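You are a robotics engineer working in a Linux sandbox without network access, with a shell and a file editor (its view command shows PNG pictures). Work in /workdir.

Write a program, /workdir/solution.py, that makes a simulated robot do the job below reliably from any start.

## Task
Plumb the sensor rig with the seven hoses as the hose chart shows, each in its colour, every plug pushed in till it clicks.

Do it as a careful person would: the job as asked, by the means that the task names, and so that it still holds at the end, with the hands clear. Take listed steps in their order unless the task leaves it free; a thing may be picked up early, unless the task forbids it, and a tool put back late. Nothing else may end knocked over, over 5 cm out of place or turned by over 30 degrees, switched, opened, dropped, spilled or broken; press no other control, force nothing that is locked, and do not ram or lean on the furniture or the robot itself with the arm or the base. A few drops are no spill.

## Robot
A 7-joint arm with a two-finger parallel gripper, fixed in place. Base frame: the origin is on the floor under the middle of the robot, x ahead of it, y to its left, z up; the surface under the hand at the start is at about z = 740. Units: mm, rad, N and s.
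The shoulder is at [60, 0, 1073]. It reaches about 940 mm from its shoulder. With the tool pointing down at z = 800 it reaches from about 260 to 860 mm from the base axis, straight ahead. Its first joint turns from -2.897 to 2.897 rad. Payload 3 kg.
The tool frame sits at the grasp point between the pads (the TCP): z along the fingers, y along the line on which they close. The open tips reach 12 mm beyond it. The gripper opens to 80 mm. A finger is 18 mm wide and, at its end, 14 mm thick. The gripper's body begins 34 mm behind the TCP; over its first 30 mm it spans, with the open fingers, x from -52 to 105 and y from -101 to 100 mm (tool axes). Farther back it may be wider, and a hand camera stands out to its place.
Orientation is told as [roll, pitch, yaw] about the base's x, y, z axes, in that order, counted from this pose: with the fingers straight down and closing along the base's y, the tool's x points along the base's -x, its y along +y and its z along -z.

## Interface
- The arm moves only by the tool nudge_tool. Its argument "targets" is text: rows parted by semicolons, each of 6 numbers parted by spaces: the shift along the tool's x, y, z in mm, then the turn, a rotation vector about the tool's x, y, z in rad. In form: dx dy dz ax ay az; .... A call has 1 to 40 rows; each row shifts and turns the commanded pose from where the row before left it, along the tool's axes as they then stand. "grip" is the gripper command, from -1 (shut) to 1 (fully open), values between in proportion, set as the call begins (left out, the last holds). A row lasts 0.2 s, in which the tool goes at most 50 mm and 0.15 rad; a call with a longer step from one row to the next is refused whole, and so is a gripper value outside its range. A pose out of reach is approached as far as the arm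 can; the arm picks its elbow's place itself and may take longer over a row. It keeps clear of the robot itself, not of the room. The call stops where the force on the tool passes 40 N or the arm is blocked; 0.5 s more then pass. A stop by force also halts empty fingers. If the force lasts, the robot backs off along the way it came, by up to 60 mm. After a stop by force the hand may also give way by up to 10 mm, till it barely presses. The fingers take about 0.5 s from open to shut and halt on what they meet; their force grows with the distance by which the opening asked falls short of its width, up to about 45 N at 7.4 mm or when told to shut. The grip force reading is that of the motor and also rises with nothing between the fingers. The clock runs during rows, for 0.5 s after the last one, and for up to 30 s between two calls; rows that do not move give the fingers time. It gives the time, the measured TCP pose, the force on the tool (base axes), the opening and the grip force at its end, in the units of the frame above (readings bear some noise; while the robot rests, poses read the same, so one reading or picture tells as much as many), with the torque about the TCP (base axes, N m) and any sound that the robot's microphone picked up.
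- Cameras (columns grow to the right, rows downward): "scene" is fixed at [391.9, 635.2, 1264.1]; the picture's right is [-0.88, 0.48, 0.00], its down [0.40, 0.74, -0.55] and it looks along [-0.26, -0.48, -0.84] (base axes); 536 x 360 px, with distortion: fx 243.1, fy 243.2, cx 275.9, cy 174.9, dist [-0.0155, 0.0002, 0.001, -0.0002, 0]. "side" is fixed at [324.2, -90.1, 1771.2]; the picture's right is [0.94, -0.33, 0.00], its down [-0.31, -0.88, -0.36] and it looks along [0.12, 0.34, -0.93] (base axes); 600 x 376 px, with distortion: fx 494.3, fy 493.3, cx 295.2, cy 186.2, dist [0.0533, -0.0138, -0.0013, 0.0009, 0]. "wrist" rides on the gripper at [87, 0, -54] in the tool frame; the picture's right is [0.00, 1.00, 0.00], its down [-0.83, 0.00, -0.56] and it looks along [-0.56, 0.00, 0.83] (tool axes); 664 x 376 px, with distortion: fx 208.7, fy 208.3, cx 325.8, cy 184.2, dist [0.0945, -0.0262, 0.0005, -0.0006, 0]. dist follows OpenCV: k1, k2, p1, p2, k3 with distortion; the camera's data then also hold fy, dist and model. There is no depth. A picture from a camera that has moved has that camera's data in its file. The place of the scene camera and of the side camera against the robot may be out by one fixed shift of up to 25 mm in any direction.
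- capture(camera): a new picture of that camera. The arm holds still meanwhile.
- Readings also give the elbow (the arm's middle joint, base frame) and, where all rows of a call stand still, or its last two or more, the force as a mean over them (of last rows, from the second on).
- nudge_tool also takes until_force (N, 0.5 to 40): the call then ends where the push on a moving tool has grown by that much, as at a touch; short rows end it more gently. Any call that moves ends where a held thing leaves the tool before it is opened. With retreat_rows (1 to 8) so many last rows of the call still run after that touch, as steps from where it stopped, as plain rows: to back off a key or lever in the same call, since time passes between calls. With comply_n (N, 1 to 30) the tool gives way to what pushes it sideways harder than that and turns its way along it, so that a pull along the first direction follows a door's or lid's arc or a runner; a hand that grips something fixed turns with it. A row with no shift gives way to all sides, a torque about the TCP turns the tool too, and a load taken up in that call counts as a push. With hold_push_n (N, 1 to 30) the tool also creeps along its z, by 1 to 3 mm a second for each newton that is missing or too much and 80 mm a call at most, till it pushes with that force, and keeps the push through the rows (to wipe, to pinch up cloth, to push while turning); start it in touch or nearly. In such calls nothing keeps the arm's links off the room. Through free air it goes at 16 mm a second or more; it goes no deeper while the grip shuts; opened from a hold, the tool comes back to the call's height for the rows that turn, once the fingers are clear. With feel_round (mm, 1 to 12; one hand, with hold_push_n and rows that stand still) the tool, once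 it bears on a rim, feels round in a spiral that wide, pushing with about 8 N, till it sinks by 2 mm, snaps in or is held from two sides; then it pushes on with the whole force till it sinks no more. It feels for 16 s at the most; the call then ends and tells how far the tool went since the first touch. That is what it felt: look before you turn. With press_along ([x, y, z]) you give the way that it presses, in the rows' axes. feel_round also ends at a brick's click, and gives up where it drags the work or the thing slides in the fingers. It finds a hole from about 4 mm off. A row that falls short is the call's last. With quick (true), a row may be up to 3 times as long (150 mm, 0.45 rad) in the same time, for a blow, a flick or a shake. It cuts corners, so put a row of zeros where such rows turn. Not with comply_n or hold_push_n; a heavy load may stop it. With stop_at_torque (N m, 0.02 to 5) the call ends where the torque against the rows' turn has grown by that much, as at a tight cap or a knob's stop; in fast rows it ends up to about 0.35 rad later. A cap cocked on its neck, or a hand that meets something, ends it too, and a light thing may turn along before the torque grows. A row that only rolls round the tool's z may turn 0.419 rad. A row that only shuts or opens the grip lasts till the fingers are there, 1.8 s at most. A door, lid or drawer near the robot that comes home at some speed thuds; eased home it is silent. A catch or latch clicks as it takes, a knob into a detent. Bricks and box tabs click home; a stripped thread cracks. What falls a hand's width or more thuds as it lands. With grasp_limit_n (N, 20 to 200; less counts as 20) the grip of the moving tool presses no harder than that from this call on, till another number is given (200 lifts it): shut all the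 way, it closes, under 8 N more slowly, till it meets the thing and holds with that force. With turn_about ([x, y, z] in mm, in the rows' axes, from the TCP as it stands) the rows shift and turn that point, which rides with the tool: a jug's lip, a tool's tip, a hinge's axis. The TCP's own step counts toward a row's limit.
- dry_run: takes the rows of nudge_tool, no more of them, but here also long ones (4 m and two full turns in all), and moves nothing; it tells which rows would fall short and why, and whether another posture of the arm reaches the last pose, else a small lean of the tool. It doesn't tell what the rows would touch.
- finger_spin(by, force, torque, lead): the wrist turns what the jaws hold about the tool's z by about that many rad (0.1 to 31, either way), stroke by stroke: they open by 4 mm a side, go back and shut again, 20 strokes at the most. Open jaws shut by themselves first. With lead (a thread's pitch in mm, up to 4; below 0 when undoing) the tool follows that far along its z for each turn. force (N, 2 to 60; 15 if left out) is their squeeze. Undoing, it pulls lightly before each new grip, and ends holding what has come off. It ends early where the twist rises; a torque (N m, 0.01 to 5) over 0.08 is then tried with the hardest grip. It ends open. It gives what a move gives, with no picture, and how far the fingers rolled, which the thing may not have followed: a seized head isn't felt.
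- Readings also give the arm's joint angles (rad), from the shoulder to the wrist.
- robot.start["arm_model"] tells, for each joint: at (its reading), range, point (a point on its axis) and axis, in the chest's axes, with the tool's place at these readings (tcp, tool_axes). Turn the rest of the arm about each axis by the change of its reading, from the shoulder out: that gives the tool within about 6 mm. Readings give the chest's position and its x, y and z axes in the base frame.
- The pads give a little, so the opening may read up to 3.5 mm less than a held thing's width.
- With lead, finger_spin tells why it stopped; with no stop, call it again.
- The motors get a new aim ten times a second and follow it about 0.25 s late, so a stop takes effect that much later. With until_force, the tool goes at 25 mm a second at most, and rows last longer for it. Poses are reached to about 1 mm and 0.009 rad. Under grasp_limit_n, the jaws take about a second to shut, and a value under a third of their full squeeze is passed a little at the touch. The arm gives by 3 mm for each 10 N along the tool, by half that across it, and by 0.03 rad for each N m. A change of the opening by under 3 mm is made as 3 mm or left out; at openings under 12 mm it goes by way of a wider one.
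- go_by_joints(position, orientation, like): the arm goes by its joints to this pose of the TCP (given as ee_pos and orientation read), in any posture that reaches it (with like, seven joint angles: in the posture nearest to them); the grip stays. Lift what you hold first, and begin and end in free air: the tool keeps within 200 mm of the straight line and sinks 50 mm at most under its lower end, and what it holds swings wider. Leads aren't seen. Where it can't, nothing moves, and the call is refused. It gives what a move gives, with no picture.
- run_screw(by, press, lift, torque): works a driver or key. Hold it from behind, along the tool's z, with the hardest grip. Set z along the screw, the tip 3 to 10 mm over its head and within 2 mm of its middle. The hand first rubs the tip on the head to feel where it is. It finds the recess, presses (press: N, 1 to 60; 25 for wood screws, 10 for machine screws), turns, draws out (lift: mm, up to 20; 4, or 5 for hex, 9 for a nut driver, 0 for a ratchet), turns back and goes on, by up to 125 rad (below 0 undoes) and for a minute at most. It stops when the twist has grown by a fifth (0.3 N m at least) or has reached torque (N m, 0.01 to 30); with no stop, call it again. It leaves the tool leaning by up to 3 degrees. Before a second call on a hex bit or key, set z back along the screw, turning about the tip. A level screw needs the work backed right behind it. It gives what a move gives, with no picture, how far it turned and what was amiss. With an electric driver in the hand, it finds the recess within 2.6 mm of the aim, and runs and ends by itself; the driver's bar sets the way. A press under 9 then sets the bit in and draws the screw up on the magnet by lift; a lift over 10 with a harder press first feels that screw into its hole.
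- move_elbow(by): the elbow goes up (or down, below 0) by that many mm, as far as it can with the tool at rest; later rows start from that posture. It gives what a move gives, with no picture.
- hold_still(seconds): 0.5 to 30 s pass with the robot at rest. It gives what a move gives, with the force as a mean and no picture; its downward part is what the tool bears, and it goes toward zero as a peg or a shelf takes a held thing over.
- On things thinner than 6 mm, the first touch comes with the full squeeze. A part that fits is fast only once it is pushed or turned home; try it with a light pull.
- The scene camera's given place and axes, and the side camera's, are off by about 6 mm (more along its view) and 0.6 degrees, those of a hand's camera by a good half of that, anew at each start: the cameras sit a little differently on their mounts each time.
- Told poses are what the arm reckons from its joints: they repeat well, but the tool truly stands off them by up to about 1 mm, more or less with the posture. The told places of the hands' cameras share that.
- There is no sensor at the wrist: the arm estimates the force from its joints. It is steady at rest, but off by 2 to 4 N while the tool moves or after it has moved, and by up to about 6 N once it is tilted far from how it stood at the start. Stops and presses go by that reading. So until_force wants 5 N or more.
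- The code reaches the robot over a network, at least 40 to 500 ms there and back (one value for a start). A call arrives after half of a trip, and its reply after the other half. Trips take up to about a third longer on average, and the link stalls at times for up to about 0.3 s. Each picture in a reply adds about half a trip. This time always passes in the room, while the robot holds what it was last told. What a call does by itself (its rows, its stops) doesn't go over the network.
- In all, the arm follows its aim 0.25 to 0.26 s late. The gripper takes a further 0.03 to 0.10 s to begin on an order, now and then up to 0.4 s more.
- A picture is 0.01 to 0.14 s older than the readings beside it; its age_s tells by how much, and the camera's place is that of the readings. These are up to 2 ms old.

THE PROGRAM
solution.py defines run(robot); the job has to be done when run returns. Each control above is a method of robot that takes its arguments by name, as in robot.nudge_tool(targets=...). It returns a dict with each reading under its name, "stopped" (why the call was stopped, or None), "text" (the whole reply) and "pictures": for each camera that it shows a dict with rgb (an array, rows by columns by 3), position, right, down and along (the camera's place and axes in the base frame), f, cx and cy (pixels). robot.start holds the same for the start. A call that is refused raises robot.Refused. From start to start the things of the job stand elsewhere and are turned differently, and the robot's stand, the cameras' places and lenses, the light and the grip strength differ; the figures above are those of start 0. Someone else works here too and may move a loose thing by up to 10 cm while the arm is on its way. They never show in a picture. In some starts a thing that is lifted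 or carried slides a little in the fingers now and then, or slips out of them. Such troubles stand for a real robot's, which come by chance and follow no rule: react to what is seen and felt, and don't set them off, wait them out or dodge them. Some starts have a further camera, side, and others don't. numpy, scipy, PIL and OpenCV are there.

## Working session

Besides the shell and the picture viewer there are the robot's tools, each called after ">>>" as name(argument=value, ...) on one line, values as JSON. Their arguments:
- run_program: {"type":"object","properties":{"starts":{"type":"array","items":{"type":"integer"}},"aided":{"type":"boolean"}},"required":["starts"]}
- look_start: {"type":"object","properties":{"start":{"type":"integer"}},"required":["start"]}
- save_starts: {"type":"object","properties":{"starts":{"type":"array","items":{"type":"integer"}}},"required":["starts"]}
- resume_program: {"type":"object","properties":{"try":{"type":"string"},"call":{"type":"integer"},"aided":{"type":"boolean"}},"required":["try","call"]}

Start 0 reads:
time_s: 0.0
ee_pos: [271.3, 375.9, 995.9]
orientation: [0.002, 0.002, -0.003]
force: [0.0, 0.0, 0.0]
torque: [0.01, 0.0, 0.0]
grip_width: 80.0
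gripper_force: 0.1
joint angles: [1.044, -0.246, 0.014, 2.553, 0.007, 0.833, 1.056]
elbow: [60.2, 2.8, 1400.0]
chest position: [-0.2, 0.2, 1073.1]
chest axes: [[1.0, 0.0, 0.0], [0.0, 1.0, 0.0], [0.0, 0.0, 1.0]]
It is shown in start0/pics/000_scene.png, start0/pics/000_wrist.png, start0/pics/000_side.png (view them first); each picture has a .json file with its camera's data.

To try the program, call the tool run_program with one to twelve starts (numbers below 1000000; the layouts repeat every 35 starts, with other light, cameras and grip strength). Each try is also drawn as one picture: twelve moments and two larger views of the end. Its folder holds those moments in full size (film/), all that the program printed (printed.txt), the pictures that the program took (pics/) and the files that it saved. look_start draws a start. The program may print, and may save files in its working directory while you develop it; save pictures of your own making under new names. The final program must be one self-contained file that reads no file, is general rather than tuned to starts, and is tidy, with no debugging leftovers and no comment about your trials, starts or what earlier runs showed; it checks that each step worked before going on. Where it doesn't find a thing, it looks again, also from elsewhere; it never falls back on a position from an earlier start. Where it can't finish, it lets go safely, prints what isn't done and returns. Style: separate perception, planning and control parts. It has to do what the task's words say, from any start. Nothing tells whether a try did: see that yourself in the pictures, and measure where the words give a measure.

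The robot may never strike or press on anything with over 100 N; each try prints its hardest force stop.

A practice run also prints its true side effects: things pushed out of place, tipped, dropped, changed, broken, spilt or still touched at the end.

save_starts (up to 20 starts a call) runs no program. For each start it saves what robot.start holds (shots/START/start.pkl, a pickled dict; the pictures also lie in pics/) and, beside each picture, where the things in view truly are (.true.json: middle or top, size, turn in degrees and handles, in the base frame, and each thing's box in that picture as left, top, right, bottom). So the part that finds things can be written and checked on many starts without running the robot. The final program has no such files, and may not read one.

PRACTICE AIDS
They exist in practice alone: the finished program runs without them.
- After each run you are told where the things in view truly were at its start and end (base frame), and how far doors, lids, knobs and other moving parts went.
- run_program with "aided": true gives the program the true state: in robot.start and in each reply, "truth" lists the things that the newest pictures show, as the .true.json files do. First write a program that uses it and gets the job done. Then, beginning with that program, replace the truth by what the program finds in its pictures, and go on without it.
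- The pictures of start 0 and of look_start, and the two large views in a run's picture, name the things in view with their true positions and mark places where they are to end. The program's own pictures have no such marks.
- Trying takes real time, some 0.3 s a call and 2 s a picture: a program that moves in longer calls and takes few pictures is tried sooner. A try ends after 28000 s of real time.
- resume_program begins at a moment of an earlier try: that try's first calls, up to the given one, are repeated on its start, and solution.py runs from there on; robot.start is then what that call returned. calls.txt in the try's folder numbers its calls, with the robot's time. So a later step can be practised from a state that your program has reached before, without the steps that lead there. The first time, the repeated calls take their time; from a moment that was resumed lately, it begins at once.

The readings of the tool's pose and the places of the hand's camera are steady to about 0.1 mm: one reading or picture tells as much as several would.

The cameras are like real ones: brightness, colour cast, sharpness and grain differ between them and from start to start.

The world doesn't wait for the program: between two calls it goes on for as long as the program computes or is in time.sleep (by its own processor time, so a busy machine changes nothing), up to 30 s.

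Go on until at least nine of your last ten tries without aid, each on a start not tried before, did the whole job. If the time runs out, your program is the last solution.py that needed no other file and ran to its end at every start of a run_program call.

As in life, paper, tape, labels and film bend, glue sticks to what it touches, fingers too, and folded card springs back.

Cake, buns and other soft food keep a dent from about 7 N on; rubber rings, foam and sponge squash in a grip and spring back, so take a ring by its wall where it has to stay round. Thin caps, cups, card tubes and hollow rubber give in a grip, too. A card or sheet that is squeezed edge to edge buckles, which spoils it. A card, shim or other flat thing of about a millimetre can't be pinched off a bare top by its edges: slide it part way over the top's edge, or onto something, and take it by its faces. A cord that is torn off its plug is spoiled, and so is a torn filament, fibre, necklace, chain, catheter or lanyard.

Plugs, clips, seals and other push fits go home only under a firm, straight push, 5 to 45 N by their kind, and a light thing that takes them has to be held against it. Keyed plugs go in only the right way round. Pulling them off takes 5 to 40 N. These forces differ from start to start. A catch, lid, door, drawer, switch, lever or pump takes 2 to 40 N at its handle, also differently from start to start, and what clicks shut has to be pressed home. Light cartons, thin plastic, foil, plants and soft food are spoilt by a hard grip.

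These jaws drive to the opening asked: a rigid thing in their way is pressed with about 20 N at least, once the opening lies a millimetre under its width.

```bash
cd /workdir; ls -laR . | head -50; cat start0/pics/*.json; nproc; free -g; python3 -c "import cv2, numpy, scipy; print(cv2.__version__, numpy.__version__, scipy.__version__)"
```

```text
.:
total 16
drwxr-xr-x  4 agent agent 4096 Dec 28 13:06 .
drwxr-xr-x 22 root  root  4096 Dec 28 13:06 ..
drwxr-xr-x  2 agent agent 4096 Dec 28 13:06 pics
drwxr-xr-x  3 agent agent 4096 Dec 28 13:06 start0

./pics:
total 8
drwxr-xr-x 2 agent agent 4096 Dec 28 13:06 .
drwxr-xr-x 4 agent agent 4096 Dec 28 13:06 ..

./start0:
total 12
drwxr-xr-x 3 agent agent 4096 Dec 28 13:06 .
drwxr-xr-x 4 agent agent 4096 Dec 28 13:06 ..
drwxr-xr-x 2 agent agent 4096 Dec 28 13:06 pics

./start0/pics:
total 976
drwxr-xr-x 2 agent agent   4096 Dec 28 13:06 .
drwxr-xr-x 3 agent agent   4096 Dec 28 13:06 ..
-rw-r--r-- 1 agent agent    273 Jan  1  1970 000_scene.json
-rw-r--r-- 1 agent agent 279696 Jan  1  1970 000_scene.png
-rw-r--r-- 1 agent agent    274 Jan  1  1970 000_side.json
-rw-r--r-- 1 agent agent 352446 Jan  1  1970 000_side.png
-rw-r--r-- 1 agent agent    273 Jan  1  1970 000_wrist.json
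-rw-r--r-- 1 agent agent 337096 Jan  1  1970 000_wrist.png
{"position": [391.9, 635.2, 1264.1], "right": [-0.8777, 0.4793, 0.0], "down": [0.4015, 0.7353, -0.546], "along": [-0.2617, -0.4792, -0.8378], "f": 243.1, "cx": 275.9, "cy": 174.9, "fy": 243.2, "dist": [-0.0155, 0.0002, 0.001, -0.0002, 0], "model": "radial", "age_s": 0.131}{"position": [324.2, -90.1, 1771.2], "right": [0.9436, -0.3311, 0.0], "down": [-0.3091, -0.881, -0.3583], "along": [0.1186, 0.3381, -0.9336], "f": 494.3, "cx": 295.2, "cy": 186.2, "fy": 493.3, "dist": [0.0533, -0.0138, -0.0013, 0.0009, 0], "model": "radial", "age_s": 0.131}{"position": [184.4, 375.4, 1049.9], "right": [0.0032, 1.0, 0.0015], "down": [0.8272, -0.0035, 0.5619], "along": [0.5619, -0.0006, -0.8273], "f": 208.7, "cx": 325.8, "cy": 184.2, "fy": 208.3, "dist": [0.0945, -0.0262, 0.0005, -0.0006, 0], "model": "radial", "age_s": 0.114}2
               total        used        free      shared  buff/cache   available
Mem:               3           0           3           0           0           3
Swap:              0           0           0
4.12.0 2.3.5 1.16.1
```

View /workdir/start0/pics/000_scene.png

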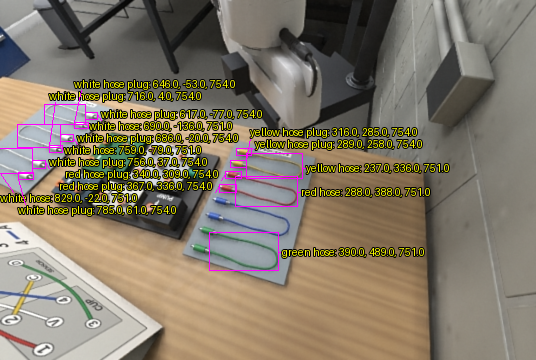

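View /workdir/start0/pics/000_wrist.png

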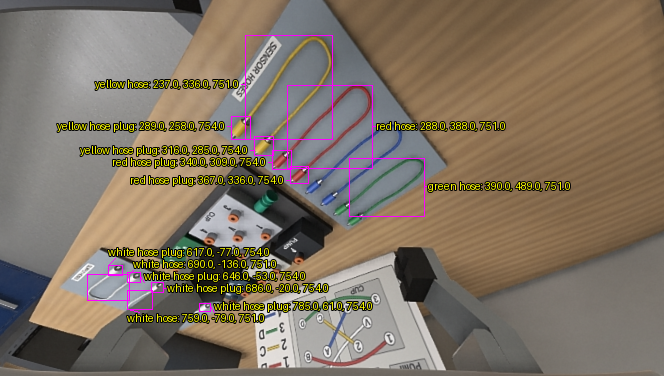

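View /workdir/start0/pics/000_side.png

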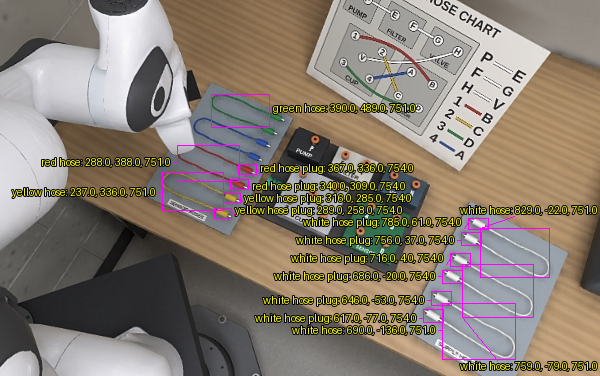

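>>> save_starts(starts=[0,1,2,3,4,5,6,7,8,9,10,11,12,13,14,15,16,17,18,19])

```text
shots/0: start.pkl, pics/000_scene.true.json, pics/000_wrist.true.json, pics/000_side.true.json
shots/1: start.pkl, pics/000_scene.true.json, pics/000_wrist.true.json, pics/000_side.true.json
shots/2: start.pkl, pics/000_scene.true.json, pics/000_wrist.true.json, pics/000_side.true.json
shots/3: start.pkl, pics/000_scene.true.json, pics/000_wrist.true.json, pics/000_side.true.json
shots/4: start.pkl, pics/000_scene.true.json, pics/000_wrist.true.json, pics/000_side.true.json
shots/5: start.pkl, pics/000_scene.true.json, pics/000_wrist.true.json, pics/000_side.true.json
shots/6: start.pkl, pics/000_scene.true.json, pics/000_wrist.true.json, pics/000_side.true.json
shots/7: start.pkl, pics/000_scene.true.json, pics/000_wrist.true.json, pics/000_side.true.json
shots/8: start.pkl, pics/000_scene.true.json, pics/000_wrist.true.json, pics/000_side.true.json
shots/9: start.pkl, pics/000_scene.true.json, pics/000_wrist.true.json, pics/000_side.true.json
shots/10: start.pkl, pics/000_scene.true.json, pics/000_wrist.true.json, pics/000_side.true.json
shots/11: start.pkl, pics/000_scene.true.json, pics/000_wrist.true.json, pics/000_side.true.json
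shots/12: start.pkl, pics/000_scene.true.json, pics/000_wrist.true.json, pics/000_side.true.json
shots/13: start.pkl, pics/000_scene.true.json, pics/000_wrist.true.json, pics/000_side.true.json
shots/14: start.pkl, pics/000_scene.true.json, pics/000_wrist.true.json, pics/000_side.true.json
shots/15: start.pkl, pics/000_scene.true.json, pics/000_wrist.true.json, pics/000_side.true.json
shots/16: start.pkl, pics/000_scene.true.json, pics/000_wrist.true.json, pics/000_side.true.json
shots/17: start.pkl, pics/000_scene.true.json, pics/000_wrist.true.json, pics/000_side.true.json
shots/18: start.pkl, pics/000_scene.true.json, pics/000_wrist.true.json, pics/000_side.true.json
shots/19: start.pkl, pics/000_scene.true.json, pics/000_wrist.true.json, pics/000_side.true.json
```

>>> save_starts(starts=[20,21,22,23,24,25,26,27,28,29,30,31,32,33,34])

```text
shots/20: start.pkl, pics/000_scene.true.json, pics/000_wrist.true.json, pics/000_side.true.json
shots/21: start.pkl, pics/000_scene.true.json, pics/000_wrist.true.json, pics/000_side.true.json
shots/22: start.pkl, pics/000_scene.true.json, pics/000_wrist.true.json, pics/000_side.true.json
shots/23: start.pkl, pics/000_scene.true.json, pics/000_wrist.true.json, pics/000_side.true.json
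shots/24: start.pkl, pics/000_scene.true.json, pics/000_wrist.true.json, pics/000_side.true.json
shots/25: start.pkl, pics/000_scene.true.json, pics/000_wrist.true.json, pics/000_side.true.json
shots/26: start.pkl, pics/000_scene.true.json, pics/000_wrist.true.json, pics/000_side.true.json
shots/27: start.pkl, pics/000_scene.true.json, pics/000_wrist.true.json, pics/000_side.true.json
shots/28: start.pkl, pics/000_scene.true.json, pics/000_wrist.true.json, pics/000_side.true.json
shots/29: start.pkl, pics/000_scene.true.json, pics/000_wrist.true.json, pics/000_side.true.json
shots/30: start.pkl, pics/000_scene.true.json, pics/000_wrist.true.json, pics/000_side.true.json
shots/31: start.pkl, pics/000_scene.true.json, pics/000_wrist.true.json, pics/000_side.true.json
shots/32: start.pkl, pics/000_scene.true.json, pics/000_wrist.true.json, pics/000_side.true.json
shots/33: start.pkl, pics/000_scene.true.json, pics/000_wrist.true.json, pics/000_side.true.json
shots/34: start.pkl, pics/000_scene.true.json, pics/000_wrist.true.json, pics/000_side.true.json
```

```bash
cd /workdir; ls -R shots/0; python3 -c "
import pickle,json
s=pickle.load(open('shots/0/start.pkl','rb'))
for k,v in s.items():
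    if k=='pictures':
        for c,p in v.items(): print(c,{a:(b if a!='rgb' else b.shape) for a,b in p.items()})
    else: print(k,v)
"; cat shots/0/pics/000_side.true.json
```

```text
shots/0:
pics
start.pkl

shots/0/pics:
000_scene.json
000_scene.png
000_scene.true.json
000_side.json
000_side.png
000_side.true.json
000_wrist.json
000_wrist.png
000_wrist.true.json
stopped None
text time_s: 0.0
ee_pos: [271.3, 375.9, 995.9]
orientation: [0.002, 0.002, -0.003]
force: [0.0, 0.0, 0.0]
torque: [0.01, 0.0, 0.0]
grip_width: 80.0
gripper_force: 0.1
joint angles: [1.044, -0.246, 0.014, 2.553, 0.007, 0.833, 1.056]
elbow: [60.2, 2.8, 1400.0]
chest position: [-0.2, 0.2, 1073.1]
chest axes: [[1.0, 0.0, 0.0], [0.0, 1.0, 0.0], [0.0, 0.0, 1.0]]
time_s 0.0
ee_pos [271.3, 375.9, 995.9]
orientation [0.002, 0.002, -0.003]
force [0.0, 0.0, 0.0]
torque [0.01, 0.0, 0.0]
grip_width 80.0
gripper_force 0.1
joint angles [1.044, -0.246, 0.014, 2.553, 0.007, 0.833, 1.056]
elbow [60.2, 2.8, 1400.0]
chest position [-0.2, 0.2, 1073.1]
chest axes [[1.0, 0.0, 0.0], [0.0, 1.0, 0.0], [0.0, 0.0, 1.0]]
scene {'position': array([ 391.9,  635.2, 1264.1]), 'right': array([-0.8777,  0.4793,  0.    ]), 'down': array([ 0.4015,  0.7353, -0.546 ]), 'along': array([-0.2617, -0.4792, -0.8378]), 'f': 243.1, 'cx': 275.9, 'cy': 174.9, 'fy': 243.2, 'dist': array([-0.0155,  0.0002,  0.001 , -0.0002,  0.    ]), 'model': 'radial', 'age_s': 0.131, 'rgb': (360, 536, 3)}
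wrist {'position': array([ 184.4,  375.4, 1049.9]), 'right': array([0.0032, 1.    , 0.0015]), 'down': array([ 0.8272, -0.0035,  0.5619]), 'along': array([ 5.619e-01, -6.000e-04, -8.273e-01]), 'f': 208.7, 'cx': 325.8, 'cy': 184.2, 'fy': 208.3, 'dist': array([ 0.0945, -0.0262,  0.0005, -0.0006,  0.    ]), 'model': 'radial', 'age_s': 0.114, 'rgb': (376, 664, 3)}
side {'position': array([ 324.2,  -90.1, 1771.2]), 'right': array([ 0.9436, -0.3311,  0.    ]), 'down': array([-0.3091, -0.881 , -0.3583]), 'along': array([ 0.1186,  0.3381, -0.9336]), 'f': 494.3, 'cx': 295.2, 'cy': 186.2, 'fy': 493.3, 'dist': array([ 0.0533, -0.0138, -0.0013,  0.0009,  0.    ]), 'model': 'radial', 'age_s': 0.131, 'rgb': (376, 600, 3)}
arm_model {'at': [1.04371, -0.24609, 0.01466, 2.55342, 0.00733, 0.83305, 1.0561], 'range': [[-2.86234, 2.86234], [-1.72788, 1.72788], [-2.86234, 2.86234], [0.10472, 3.03687], [-2.86234, 2.86234], [-0.57596, 3.12414], [-3.64774, 2.07694]], 'point': [[60.0, 0.0, 0.0], [60.0, 0.0, 0.0], [21.3, -66.5, 306.5], [60.5, 3.2, 326.6], [227.9, 299.0, 129.7], [227.9, 299.0, 129.7], [271.4, 375.7, 22.8]], 'axis': [[0.0, 0.0, 1.0], [-0.8642, 0.5031, 0.0], [-0.1225, -0.2105, 0.9699], [-0.8713, 0.4908, -0.0036], [0.3656, 0.6442, -0.6718], [-0.8688, 0.4951, 0.0019], [-0.0011, 0.0019, -1.0]], 'slides': [False, False, False, False, False, False, False], 'tcp': [271.2, 375.9, -77.2], 'tool_axes': [[-1.0, 0.0032, 0.0011], [0.0032, 1.0, 0.0019], [-0.0011, 0.0019, -1.0]]}
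{"time_s": 0.0, "things": [{"name": "red hose", "centre": [288.0, 388.0, 751.0], "corners": [[234.0, 419.0, 750.0], [327.0, 322.0, 754.0], [354.0, 349.0, 754.0], [257.0, 440.0, 750.0]], "top_z": 755.0, "box": [177, 145, 239, 181]}, {"name": "red hose plug", "centre": [340.0, 309.0, 754.0], "size": [13.0, 13.0, 42.0], "yaw": 45.0, "tilt": 90, "foot_top_z": [748.0, 761.0], "box": [230, 179, 248, 189]}, {"name": "red hose plug", "centre": [367.0, 336.0, 754.0], "size": [13.0, 13.0, 42.0], "yaw": -135.0, "tilt": 90, "foot_top_z": [748.0, 761.0], "box": [238, 164, 256, 174]}, {"name": "white hose", "centre": [829.0, -22.0, 751.0], "corners": [[859.0, -78.0, 750.0], [880.0, -58.0, 750.0], [797.0, 47.0, 754.0], [768.0, 23.0, 754.0]], "top_z": 755.0, "box": [480, 228, 549, 277]}, {"name": "white hose plug", "centre": [756.0, 37.0, 754.0], "size": [13.0, 13.0, 42.0], "yaw": -140.0, "tilt": 90, "foot_top_z": [748.0, 761.0], "box": [461, 232, 481, 245]}, {"name": "white hose plug", "centre": [785.0, 61.0, 754.0], "size": [13.0, 13.0, 42.0], "yaw": 39.0, "tilt": 90, "foot_top_z": [748.0, 761.0], "box": [468, 218, 488, 229]}, {"name": "white hose", "centre": [759.0, -79.0, 751.0], "corners": [[790.0, -135.0, 750.0], [810.0, -115.0, 750.0], [727.0, -10.0, 754.0], [698.0, -35.0, 754.0]], "top_z": 755.0, "box": [462, 264, 533, 317]}, {"name": "white hose plug", "centre": [686.0, -20.0, 754.0], "size": [13.0, 13.0, 42.0], "yaw": -140.0, "tilt": 90, "foot_top_z": [748.0, 761.0], "box": [442, 270, 462, 283]}, {"name": "white hose plug", "centre": [716.0, 4.0, 754.0], "size": [13.0, 13.0, 42.0], "yaw": 39.0, "tilt": 90, "foot_top_z": [748.0, 761.0], "box": [450, 253, 470, 266]}, {"name": "white hose", "centre": [690.0, -136.0, 751.0], "corners": [[720.0, -193.0, 750.0], [741.0, -172.0, 750.0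], [658.0, -68.0, 754.0], [629.0, -92.0, 754.0]], "top_z": 755.0, "box": [442, 303, 515, 359]}, {"name": "white hose plug", "centre": [617.0, -77.0, 754.0], "size": [13.0, 13.0, 42.0], "yaw": -140.0, "tilt": 90, "foot_top_z": [748.0, 761.0], "box": [423, 309, 443, 322]}, {"name": "white hose plug", "centre": [646.0, -53.0, 754.0], "size": [13.0, 13.0, 42.0], "yaw": 39.0, "tilt": 90, "foot_top_z": [748.0, 761.0], "box": [431, 291, 451, 305]}, {"name": "yellow hose", "centre": [237.0, 336.0, 751.0], "corners": [[184.0, 368.0, 750.0], [276.0, 272.0, 754.0], [303.0, 298.0, 754.0], [206.0, 386.0, 750.0]], "top_z": 755.0, "box": [162, 172, 223, 210]}, {"name": "yellow hose plug", "centre": [289.0, 258.0, 754.0], "size": [13.0, 13.0, 42.0], "yaw": -133.0, "tilt": 90, "foot_top_z": [748.0, 761.0], "box": [214, 208, 231, 218]}, {"name": "yellow hose plug", "centre": [316.0, 285.0, 754.0], "size": [13.0, 13.0, 42.0], "yaw": -134.0, "tilt": 90, "foot_top_z": [748.0, 761.0], "box": [223, 193, 240, 202]}, {"name": "green hose", "centre": [390.0, 489.0, 751.0], "corners": [[339.0, 520.0, 750.0], [428.0, 424.0, 754.0], [455.0, 451.0, 754.0], [355.0, 539.0, 750.0]], "top_z": 755.0, "box": [211, 94, 269, 127]}]}
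```

```bash
cd /workdir; mkdir -p dev view; cat > dev/mont.py <<'E'
import cv2,sys,numpy as np
def mont(files,out,cols=3,w=640,labels=None):
    ims=[]
    for i,f in enumerate(files):
        im=cv2.imread(f) if isinstance(f,str) else f
        if im is None: im=np.zeros((376,664,3),np.uint8)
        s=w/im.shape[1]
        im=cv2.resize(im,(w,int(im.shape[0]*s)),interpolation=cv2.INTER_CUBIC if s>1 else cv2.INTER_AREA)
        cv2.putText(im,str(labels[i] if labels else (f[-25:] if isinstance(f,str) else i)),(3,14),0,0.45,(0,255,255),1)
        ims.append(im)
    h=max(i.shape[0] for i in ims)
    rows=(len(ims)+cols-1)//cols
    M=np.zeros((rows*h,cols*w,3),np.uint8)
    for i,im in enumerate(ims):
        M[(i//cols)*h:(i//cols)*h+im.shape[0],(i%cols)*w:(i%cols+1)*w]=im
    cv2.imwrite(out,M)
if __name__=='__main__':
    mont(sys.argv[4:],sys.argv[1],int(sys.argv[2]),int(sys.argv[3]))
E
python3 dev/mont.py view/a.png 1 1500 shots/0/pics/000_side.png
python3 dev/mont.py view/b.png 3 620 shots/{1,2,3,4,5,6,7,8,9}/pics/000_side.png
python3 - <<'E'
import pickle,json,numpy as np
for i in range(35):
    s=pickle.load(open(f'/workdir/shots/{i}/start.pkl','rb'))
    print(i,s['ee_pos'],s['orientation'],s['chest position'],[(c,p['rgb'].shape[:2],p['f'],np.round(p['position']).tolist()) for c,p in s['pictures'].items()])
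E
```

```text
0 [271.3, 375.9, 995.9] [0.002, 0.002, -0.003] [-0.2, 0.2, 1073.1] [('scene', (360, 536), 243.1, [392.0, 635.0, 1264.0]), ('wrist', (376, 664), 208.7, [184.0, 375.0, 1050.0]), ('side', (376, 600), 494.3, [324.0, -90.0, 1771.0])]
1 [407.0, -299.3, 1089.8] [0.002, 0.0, 0.002] [-0.1, -0.0, 1073.0] [('scene', (360, 536), 223.7, [234.0, -633.0, 1268.0]), ('wrist', (376, 664), 208.7, [320.0, -300.0, 1144.0]), ('side', (376, 600), 479.4, [546.0, -368.0, 2108.0])]
2 [189.1, 424.9, 1074.7] [0.0, -0.002, 0.0] [-0.2, -0.1, 1073.1] [('scene', (360, 536), 245.6, [224.0, 630.0, 1267.0]), ('wrist', (376, 664), 208.7, [103.0, 424.0, 1129.0]), ('side', (376, 600), 445.6, [409.0, -28.0, 1744.0])]
3 [385.8, -204.7, 1081.9] [0.002, 0.0, -0.002] [-0.2, -0.0, 1073.1] [('scene', (360, 536), 240.3, [74.0, -637.0, 1275.0]), ('wrist', (376, 664), 208.7, [300.0, -204.0, 1136.0]), ('side', (376, 600), 291.7, [453.0, 267.0, 1768.0])]
4 [469.6, 153.1, 1011.9] [0.0, 0.002, -0.002] [0.1, -0.0, 1073.1] [('scene', (360, 536), 296.1, [401.0, 633.0, 1424.0]), ('wrist', (376, 664), 208.7, [383.0, 154.0, 1066.0]), ('side', (376, 600), 309.5, [610.0, 148.0, 1777.0])]
5 [439.3, 205.8, 1026.0] [0.0, 0.0, 0.0] [0.0, 0.1, 1072.9] [('scene', (360, 536), 205.3, [393.0, -631.0, 1267.0]), ('wrist', (376, 664), 208.7, [352.0, 205.0, 1080.0]), ('side', (376, 600), 413.1, [192.0, -105.0, 1823.0])]
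6 [499.4, -8.5, 1060.6] [0.0, 0.0, 0.002] [-0.0, -0.1, 1072.8] [('scene', (360, 536), 216.7, [70.0, 493.0, 1267.0]), ('wrist', (376, 664), 208.7, [413.0, -8.0, 1114.0]), ('side', (376, 600), 318.1, [170.0, 259.0, 1783.0])]
7 [205.3, 403.2, 991.0] [-0.002, 0.002, 0.0] [0.1, -0.1, 1072.9] [('scene', (360, 536), 278.4, [394.0, 490.0, 1422.0]), ('wrist', (376, 664), 208.7, [118.0, 403.0, 1045.0]), ('side', (376, 600), 479.1, [364.0, -26.0, 1768.0])]
8 [397.3, 259.5, 1054.5] [0.0, 0.0, 0.0] [0.1, 0.1, 1072.9] [('scene', (360, 536), 221.5, [400.0, -630.0, 1426.0]), ('wrist', (376, 664), 208.7, [311.0, 259.0, 1108.0]), ('side', (376, 600), 461.1, [629.0, 409.0, 1789.0])]
9 [385.6, 137.8, 1061.8] [0.0, 0.0, 0.0] [0.0, -0.1, 1072.9] [('scene', (360, 536), 194.8, [406.0, 492.0, 1261.0]), ('wrist', (376, 664), 208.7, [300.0, 138.0, 1116.0]), ('side', (376, 600), 458.8, [380.0, 49.0, 1778.0])]
10 [510.1, 17.8, 1025.9] [0.0, 0.0, 0.0] [-0.0, 0.1, 1073.0] [('scene', (360, 536), 247.8, [68.0, -642.0, 1426.0]), ('wrist', (376, 664), 208.7, [425.0, 18.0, 1080.0]), ('side', (376, 600), 355.0, [433.0, -296.0, 1752.0])]
11 [433.8, 287.9, 1001.0] [0.0, 0.0, -0.002] [0.1, 0.2, 1073.0] [('scene', (360, 536), 255.1, [229.0, -622.0, 1440.0]), ('wrist', (376, 664), 208.7, [346.0, 289.0, 1055.0]), ('side', (376, 600), 473.7, [33.0, 157.0, 2069.0])]
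12 [188.3, 492.7, 1054.3] [0.0, 0.0, 0.002] [-0.2, 0.0, 1073.3] [('scene', (360, 536), 245.4, [398.0, -624.0, 1433.0]), ('wrist', (376, 664), 208.7, [102.0, 493.0, 1108.0]), ('side', (376, 600), 351.3, [288.0, 83.0, 1773.0])]
13 [436.0, 82.5, 1073.6] [0.0, 0.0, -0.002] [0.0, -0.0, 1073.1] [('scene', (360, 536), 229.4, [216.0, -631.0, 1426.0]), ('wrist', (376, 664), 208.7, [350.0, 82.0, 1128.0]), ('side', (376, 600), 343.1, [396.0, 200.0, 1810.0])]
14 [314.5, 463.1, 1088.8] [0.001, 0.0, 0.0] [-0.1, 0.0, 1073.1] [('scene', (360, 536), 201.0, [399.0, 635.0, 1263.0]), ('wrist', (376, 664), 208.7, [227.0, 464.0, 1143.0]), ('side', (376, 600), 503.2, [334.0, 50.0, 1785.0])]
15 [477.6, -85.6, 1007.7] [0.0, 0.0, 0.0] [0.2, -0.0, 1073.1] [('scene', (360, 536), 284.7, [76.0, -641.0, 1276.0]), ('wrist', (376, 664), 208.7, [392.0, -86.0, 1062.0]), ('side', (376, 600), 436.8, [430.0, -146.0, 1786.0])]
16 [412.1, -27.2, 1076.3] [0.0, 0.0, 0.002] [-0.2, 0.2, 1073.0] [('scene', (360, 536), 219.2, [230.0, -481.0, 1267.0]), ('wrist', (376, 664), 208.7, [326.0, -26.0, 1130.0]), ('side', (376, 600), 373.5, [380.0, -100.0, 1827.0])]
17 [531.7, 21.5, 1050.4] [0.0, -0.002, 0.0] [-0.1, 0.1, 1073.2] [('scene', (360, 536), 242.1, [234.0, 641.0, 1424.0]), ('wrist', (376, 664), 208.7, [445.0, 21.0, 1104.0]), ('side', (376, 600), 306.7, [589.0, 189.0, 1793.0])]
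18 [409.7, -20.8, 1093.0] [0.0, 0.0, 0.005] [-0.0, 0.1, 1073.0] [('scene', (360, 536), 194.8, [238.0, 637.0, 1268.0]), ('wrist', (376, 664), 208.7, [324.0, -20.0, 1147.0]), ('side', (376, 600), 503.2, [294.0, -147.0, 2114.0])]
19 [406.3, 19.1, 1036.9] [0.0, 0.0, 0.0] [-0.1, -0.1, 1072.9] [('scene', (360, 536), 259.0, [399.0, 633.0, 1424.0]), ('wrist', (376, 664), 208.7, [320.0, 19.0, 1091.0]), ('side', (376, 600), 426.5, [428.0, -20.0, 1777.0])]
20 [385.6, 294.6, 1001.8] [0.0, 0.0, 0.0] [-0.0, -0.1, 1073.0] [('scene', (360, 536), 237.0, [219.0, -477.0, 1270.0]), ('wrist', (376, 664), 208.7, [299.0, 294.0, 1056.0]), ('side', (376, 600), 503.2, [389.0, 442.0, 2140.0])]
21 [414.5, -262.5, 999.8] [0.002, 0.0, 0.0] [0.1, 0.0, 1072.9] [('scene', (360, 536), 232.2, [67.0, -487.0, 1268.0]), ('wrist', (376, 664), 208.7, [328.0, -262.0, 1054.0]), ('side', (376, 600), 503.2, [584.0, -176.0, 2138.0])]
22 [440.7, 83.5, 1003.0] [0.0, 0.0, 0.0] [0.0, 0.1, 1073.0] [('scene', (360, 536), 272.3, [236.0, -628.0, 1275.0]), ('wrist', (376, 664), 208.7, [355.0, 83.0, 1057.0]), ('side', (376, 600), 288.6, [360.0, 436.0, 1867.0])]
23 [431.7, 221.6, 1059.2] [0.0, 0.0, 0.0] [0.1, -0.1, 1073.0] [('scene', (360, 536), 249.3, [399.0, 629.0, 1267.0]), ('wrist', (376, 664), 208.7, [346.0, 221.0, 1113.0]), ('side', (376, 600), 420.7, [610.0, 362.0, 1795.0])]
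24 [494.7, 229.1, 1096.8] [0.0, 0.0, 0.0] [-0.1, -0.1, 1073.2] [('scene', (360, 536), 268.0, [65.0, -633.0, 1429.0]), ('wrist', (376, 664), 208.7, [407.0, 229.0, 1151.0]), ('side', (376, 600), 455.4, [208.0, -158.0, 1758.0])]
25 [466.1, -135.9, 1067.9] [-0.002, -0.002, 0.0] [-0.1, -0.1, 1073.0] [('scene', (360, 536), 194.8, [235.0, -490.0, 1265.0]), ('wrist', (376, 664), 208.7, [380.0, -135.0, 1122.0]), ('side', (376, 600), 503.2, [716.0, -141.0, 2084.0])]
26 [110.8, 512.0, 1024.9] [0.005, 0.0, 0.0] [-0.1, -0.0, 1073.1] [('scene', (360, 536), 271.5, [408.0, -478.0, 1430.0]), ('wrist', (376, 664), 208.7, [24.0, 512.0, 1079.0]), ('side', (376, 600), 489.0, [153.0, 176.0, 1745.0])]
27 [323.9, 456.6, 1060.8] [0.002, 0.0, -0.002] [-0.0, -0.1, 1073.1] [('scene', (360, 536), 236.6, [412.0, -628.0, 1432.0]), ('wrist', (376, 664), 208.7, [238.0, 457.0, 1115.0]), ('side', (376, 600), 503.2, [297.0, -11.0, 1759.0])]
28 [462.7, 250.4, 1031.9] [0.0, 0.0, 0.0] [0.1, -0.0, 1072.9] [('scene', (360, 536), 229.5, [225.0, -472.0, 1277.0]), ('wrist', (376, 664), 208.7, [377.0, 250.0, 1086.0]), ('side', (376, 600), 480.0, [636.0, 286.0, 2126.0])]
29 [444.2, 175.1, 1064.1] [0.001, -0.002, 0.002] [0.0, -0.1, 1072.9] [('scene', (360, 536), 255.5, [238.0, -490.0, 1427.0]), ('wrist', (376, 664), 208.7, [359.0, 175.0, 1118.0]), ('side', (376, 600), 451.8, [770.0, 42.0, 1885.0])]
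30 [467.0, -131.6, 1007.8] [0.0, -0.002, 0.0] [0.0, -0.1, 1073.0] [('scene', (360, 536), 222.5, [237.0, -488.0, 1267.0]), ('wrist', (376, 664), 208.7, [380.0, -132.0, 1062.0]), ('side', (376, 600), 488.0, [371.0, -149.0, 1758.0])]
31 [226.2, 372.1, 998.3] [-0.002, 0.0, 0.0] [-0.2, 0.0, 1072.8] [('scene', (360, 536), 293.7, [394.0, -626.0, 1432.0]), ('wrist', (376, 664), 208.7, [140.0, 373.0, 1052.0]), ('side', (376, 600), 448.4, [-41.0, 393.0, 2098.0])]
32 [430.5, 256.4, 1076.9] [0.0, 0.0, 0.0] [0.2, -0.0, 1072.8] [('scene', (360, 536), 204.4, [223.0, 631.0, 1266.0]), ('wrist', (376, 664), 208.7, [344.0, 256.0, 1131.0]), ('side', (376, 600), 476.3, [625.0, 446.0, 1758.0])]
33 [421.1, 335.8, 1042.5] [0.0, 0.0, 0.0] [0.0, 0.0, 1073.1] [('scene', (360, 536), 249.6, [412.0, -480.0, 1429.0]), ('wrist', (376, 664), 208.7, [334.0, 335.0, 1096.0]), ('side', (376, 600), 427.1, [425.0, -75.0, 1722.0])]
34 [339.3, 444.9, 1062.4] [-0.002, 0.0, 0.004] [0.2, -0.1, 1073.1] [('scene', (360, 536), 291.3, [408.0, -477.0, 1431.0]), ('wrist', (376, 664), 208.7, [254.0, 444.0, 1116.0]), ('side', (376, 600), 503.2, [330.0, 106.0, 1817.0])]
```

View /workdir/view/a.png

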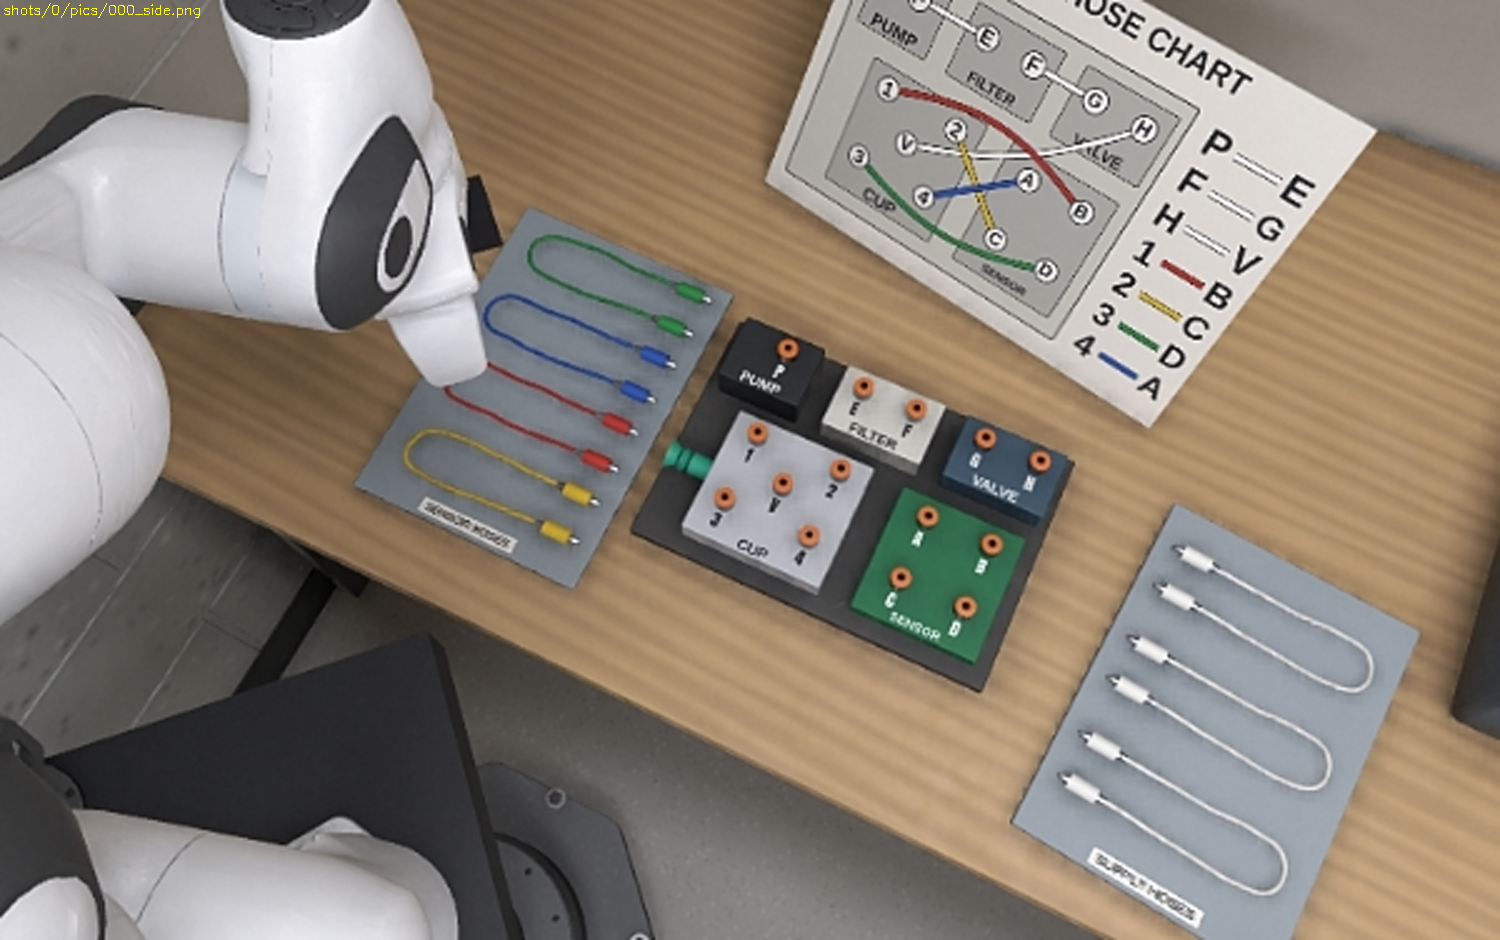

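View /workdir/view/b.png

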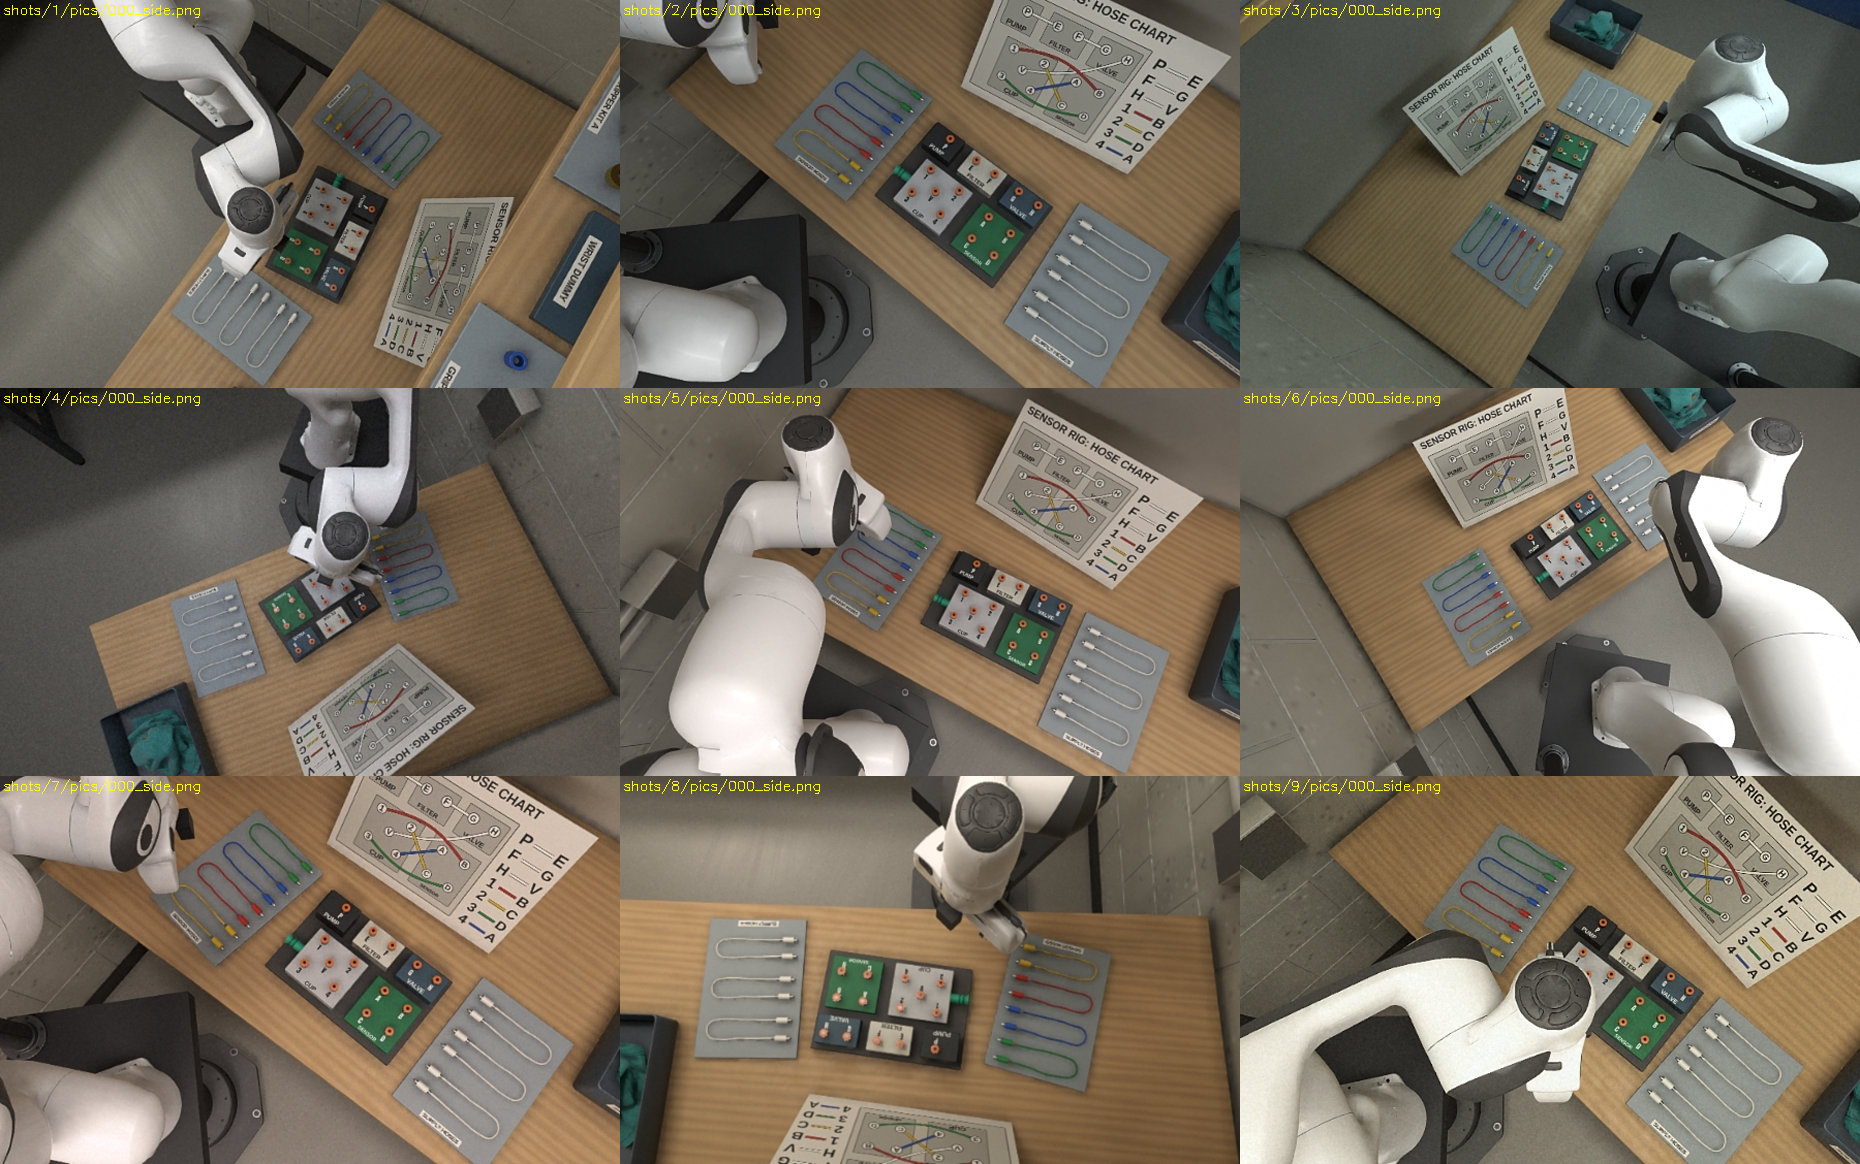

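```bash
cd /workdir; python3 dev/mont.py view/a.png 3 620 shots/{10..21}/pics/000_side.png;  python3 dev/mont.py view/b.png 4 500 shots/{22..34}/pics/000_side.png; python3 dev/mont.py view/c.png 3 640 shots/{0..11}/pics/000_wrist.png; python3 dev/mont.py view/d.png 4 500 shots/{0..15}/pics/000_scene.png
python3 - <<'E'
import json,glob,collections
names=collections.Counter()
ex={}
for f in glob.glob('/workdir/shots/*/pics/*.true.json'):
    for t in json.load(open(f))['things']:
        names[t['name']]+=1; ex[t['name']]=(f,t)
print(names)
for k,v in ex.items(): print(v)
E
```

```text
Counter({'white hose plug': 630, 'white hose': 315, 'red hose plug': 210, 'yellow hose plug': 210, 'red hose': 105, 'yellow hose': 105, 'green hose': 105})
('/workdir/shots/34/pics/000_scene.true.json', {'name': 'red hose', 'centre': [282.0, 414.0, 751.0], 'corners': [[315.0, 345.0, 754.0], [344.0, 370.0, 754.0], [256.0, 469.0, 750.0], [230.0, 449.0, 750.0]], 'top_z': 755.0, 'box': [137, 171, 172, 188]})
('/workdir/shots/34/pics/000_scene.true.json', {'name': 'red hose plug', 'centre': [356.0, 355.0, 754.0], 'size': [13.0, 13.0, 42.0], 'yaw': -140.0, 'tilt': 90, 'foot_top_z': [748.0, 761.0], 'box': [172, 181, 181, 187]})
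('/workdir/shots/34/pics/000_scene.true.json', {'name': 'white hose', 'centre': [715.0, -124.0, 751.0], 'corners': [[749.0, -178.0, 750.0], [769.0, -157.0, 750.0], [679.0, -57.0, 754.0], [652.0, -83.0, 754.0]], 'top_z': 755.0, 'box': [310, 249, 365, 283]})
('/workdir/shots/34/pics/000_scene.true.json', {'name': 'white hose plug', 'centre': [667.0, -44.0, 754.0], 'size': [13.0, 13.0, 42.0], 'yaw': 43.0, 'tilt': 90, 'foot_top_z': [748.0, 761.0], 'box': [300, 244, 315, 251]})
('/workdir/shots/34/pics/000_scene.true.json', {'name': 'yellow hose', 'centre': [227.0, 367.0, 751.0], 'corners': [[259.0, 299.0, 754.0], [289.0, 324.0, 754.0], [200.0, 419.0, 750.0], [177.0, 403.0, 750.0]], 'top_z': 755.0, 'box': [120, 183, 156, 201]})
('/workdir/shots/34/pics/000_scene.true.json', {'name': 'yellow hose plug', 'centre': [301.0, 309.0, 754.0], 'size': [13.0, 13.0, 42.0], 'yaw': -139.0, 'tilt': 90, 'foot_top_z': [748.0, 761.0], 'box': [155, 193, 165, 199]})
('/workdir/shots/34/pics/000_scene.true.json', {'name': 'green hose', 'centre': [393.0, 506.0, 751.0], 'corners': [[425.0, 438.0, 754.0], [454.0, 462.0, 754.0], [362.0, 559.0, 750.0], [344.0, 542.0, 750.0]], 'top_z': 755.0, 'box': [168, 152, 200, 166]})
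```

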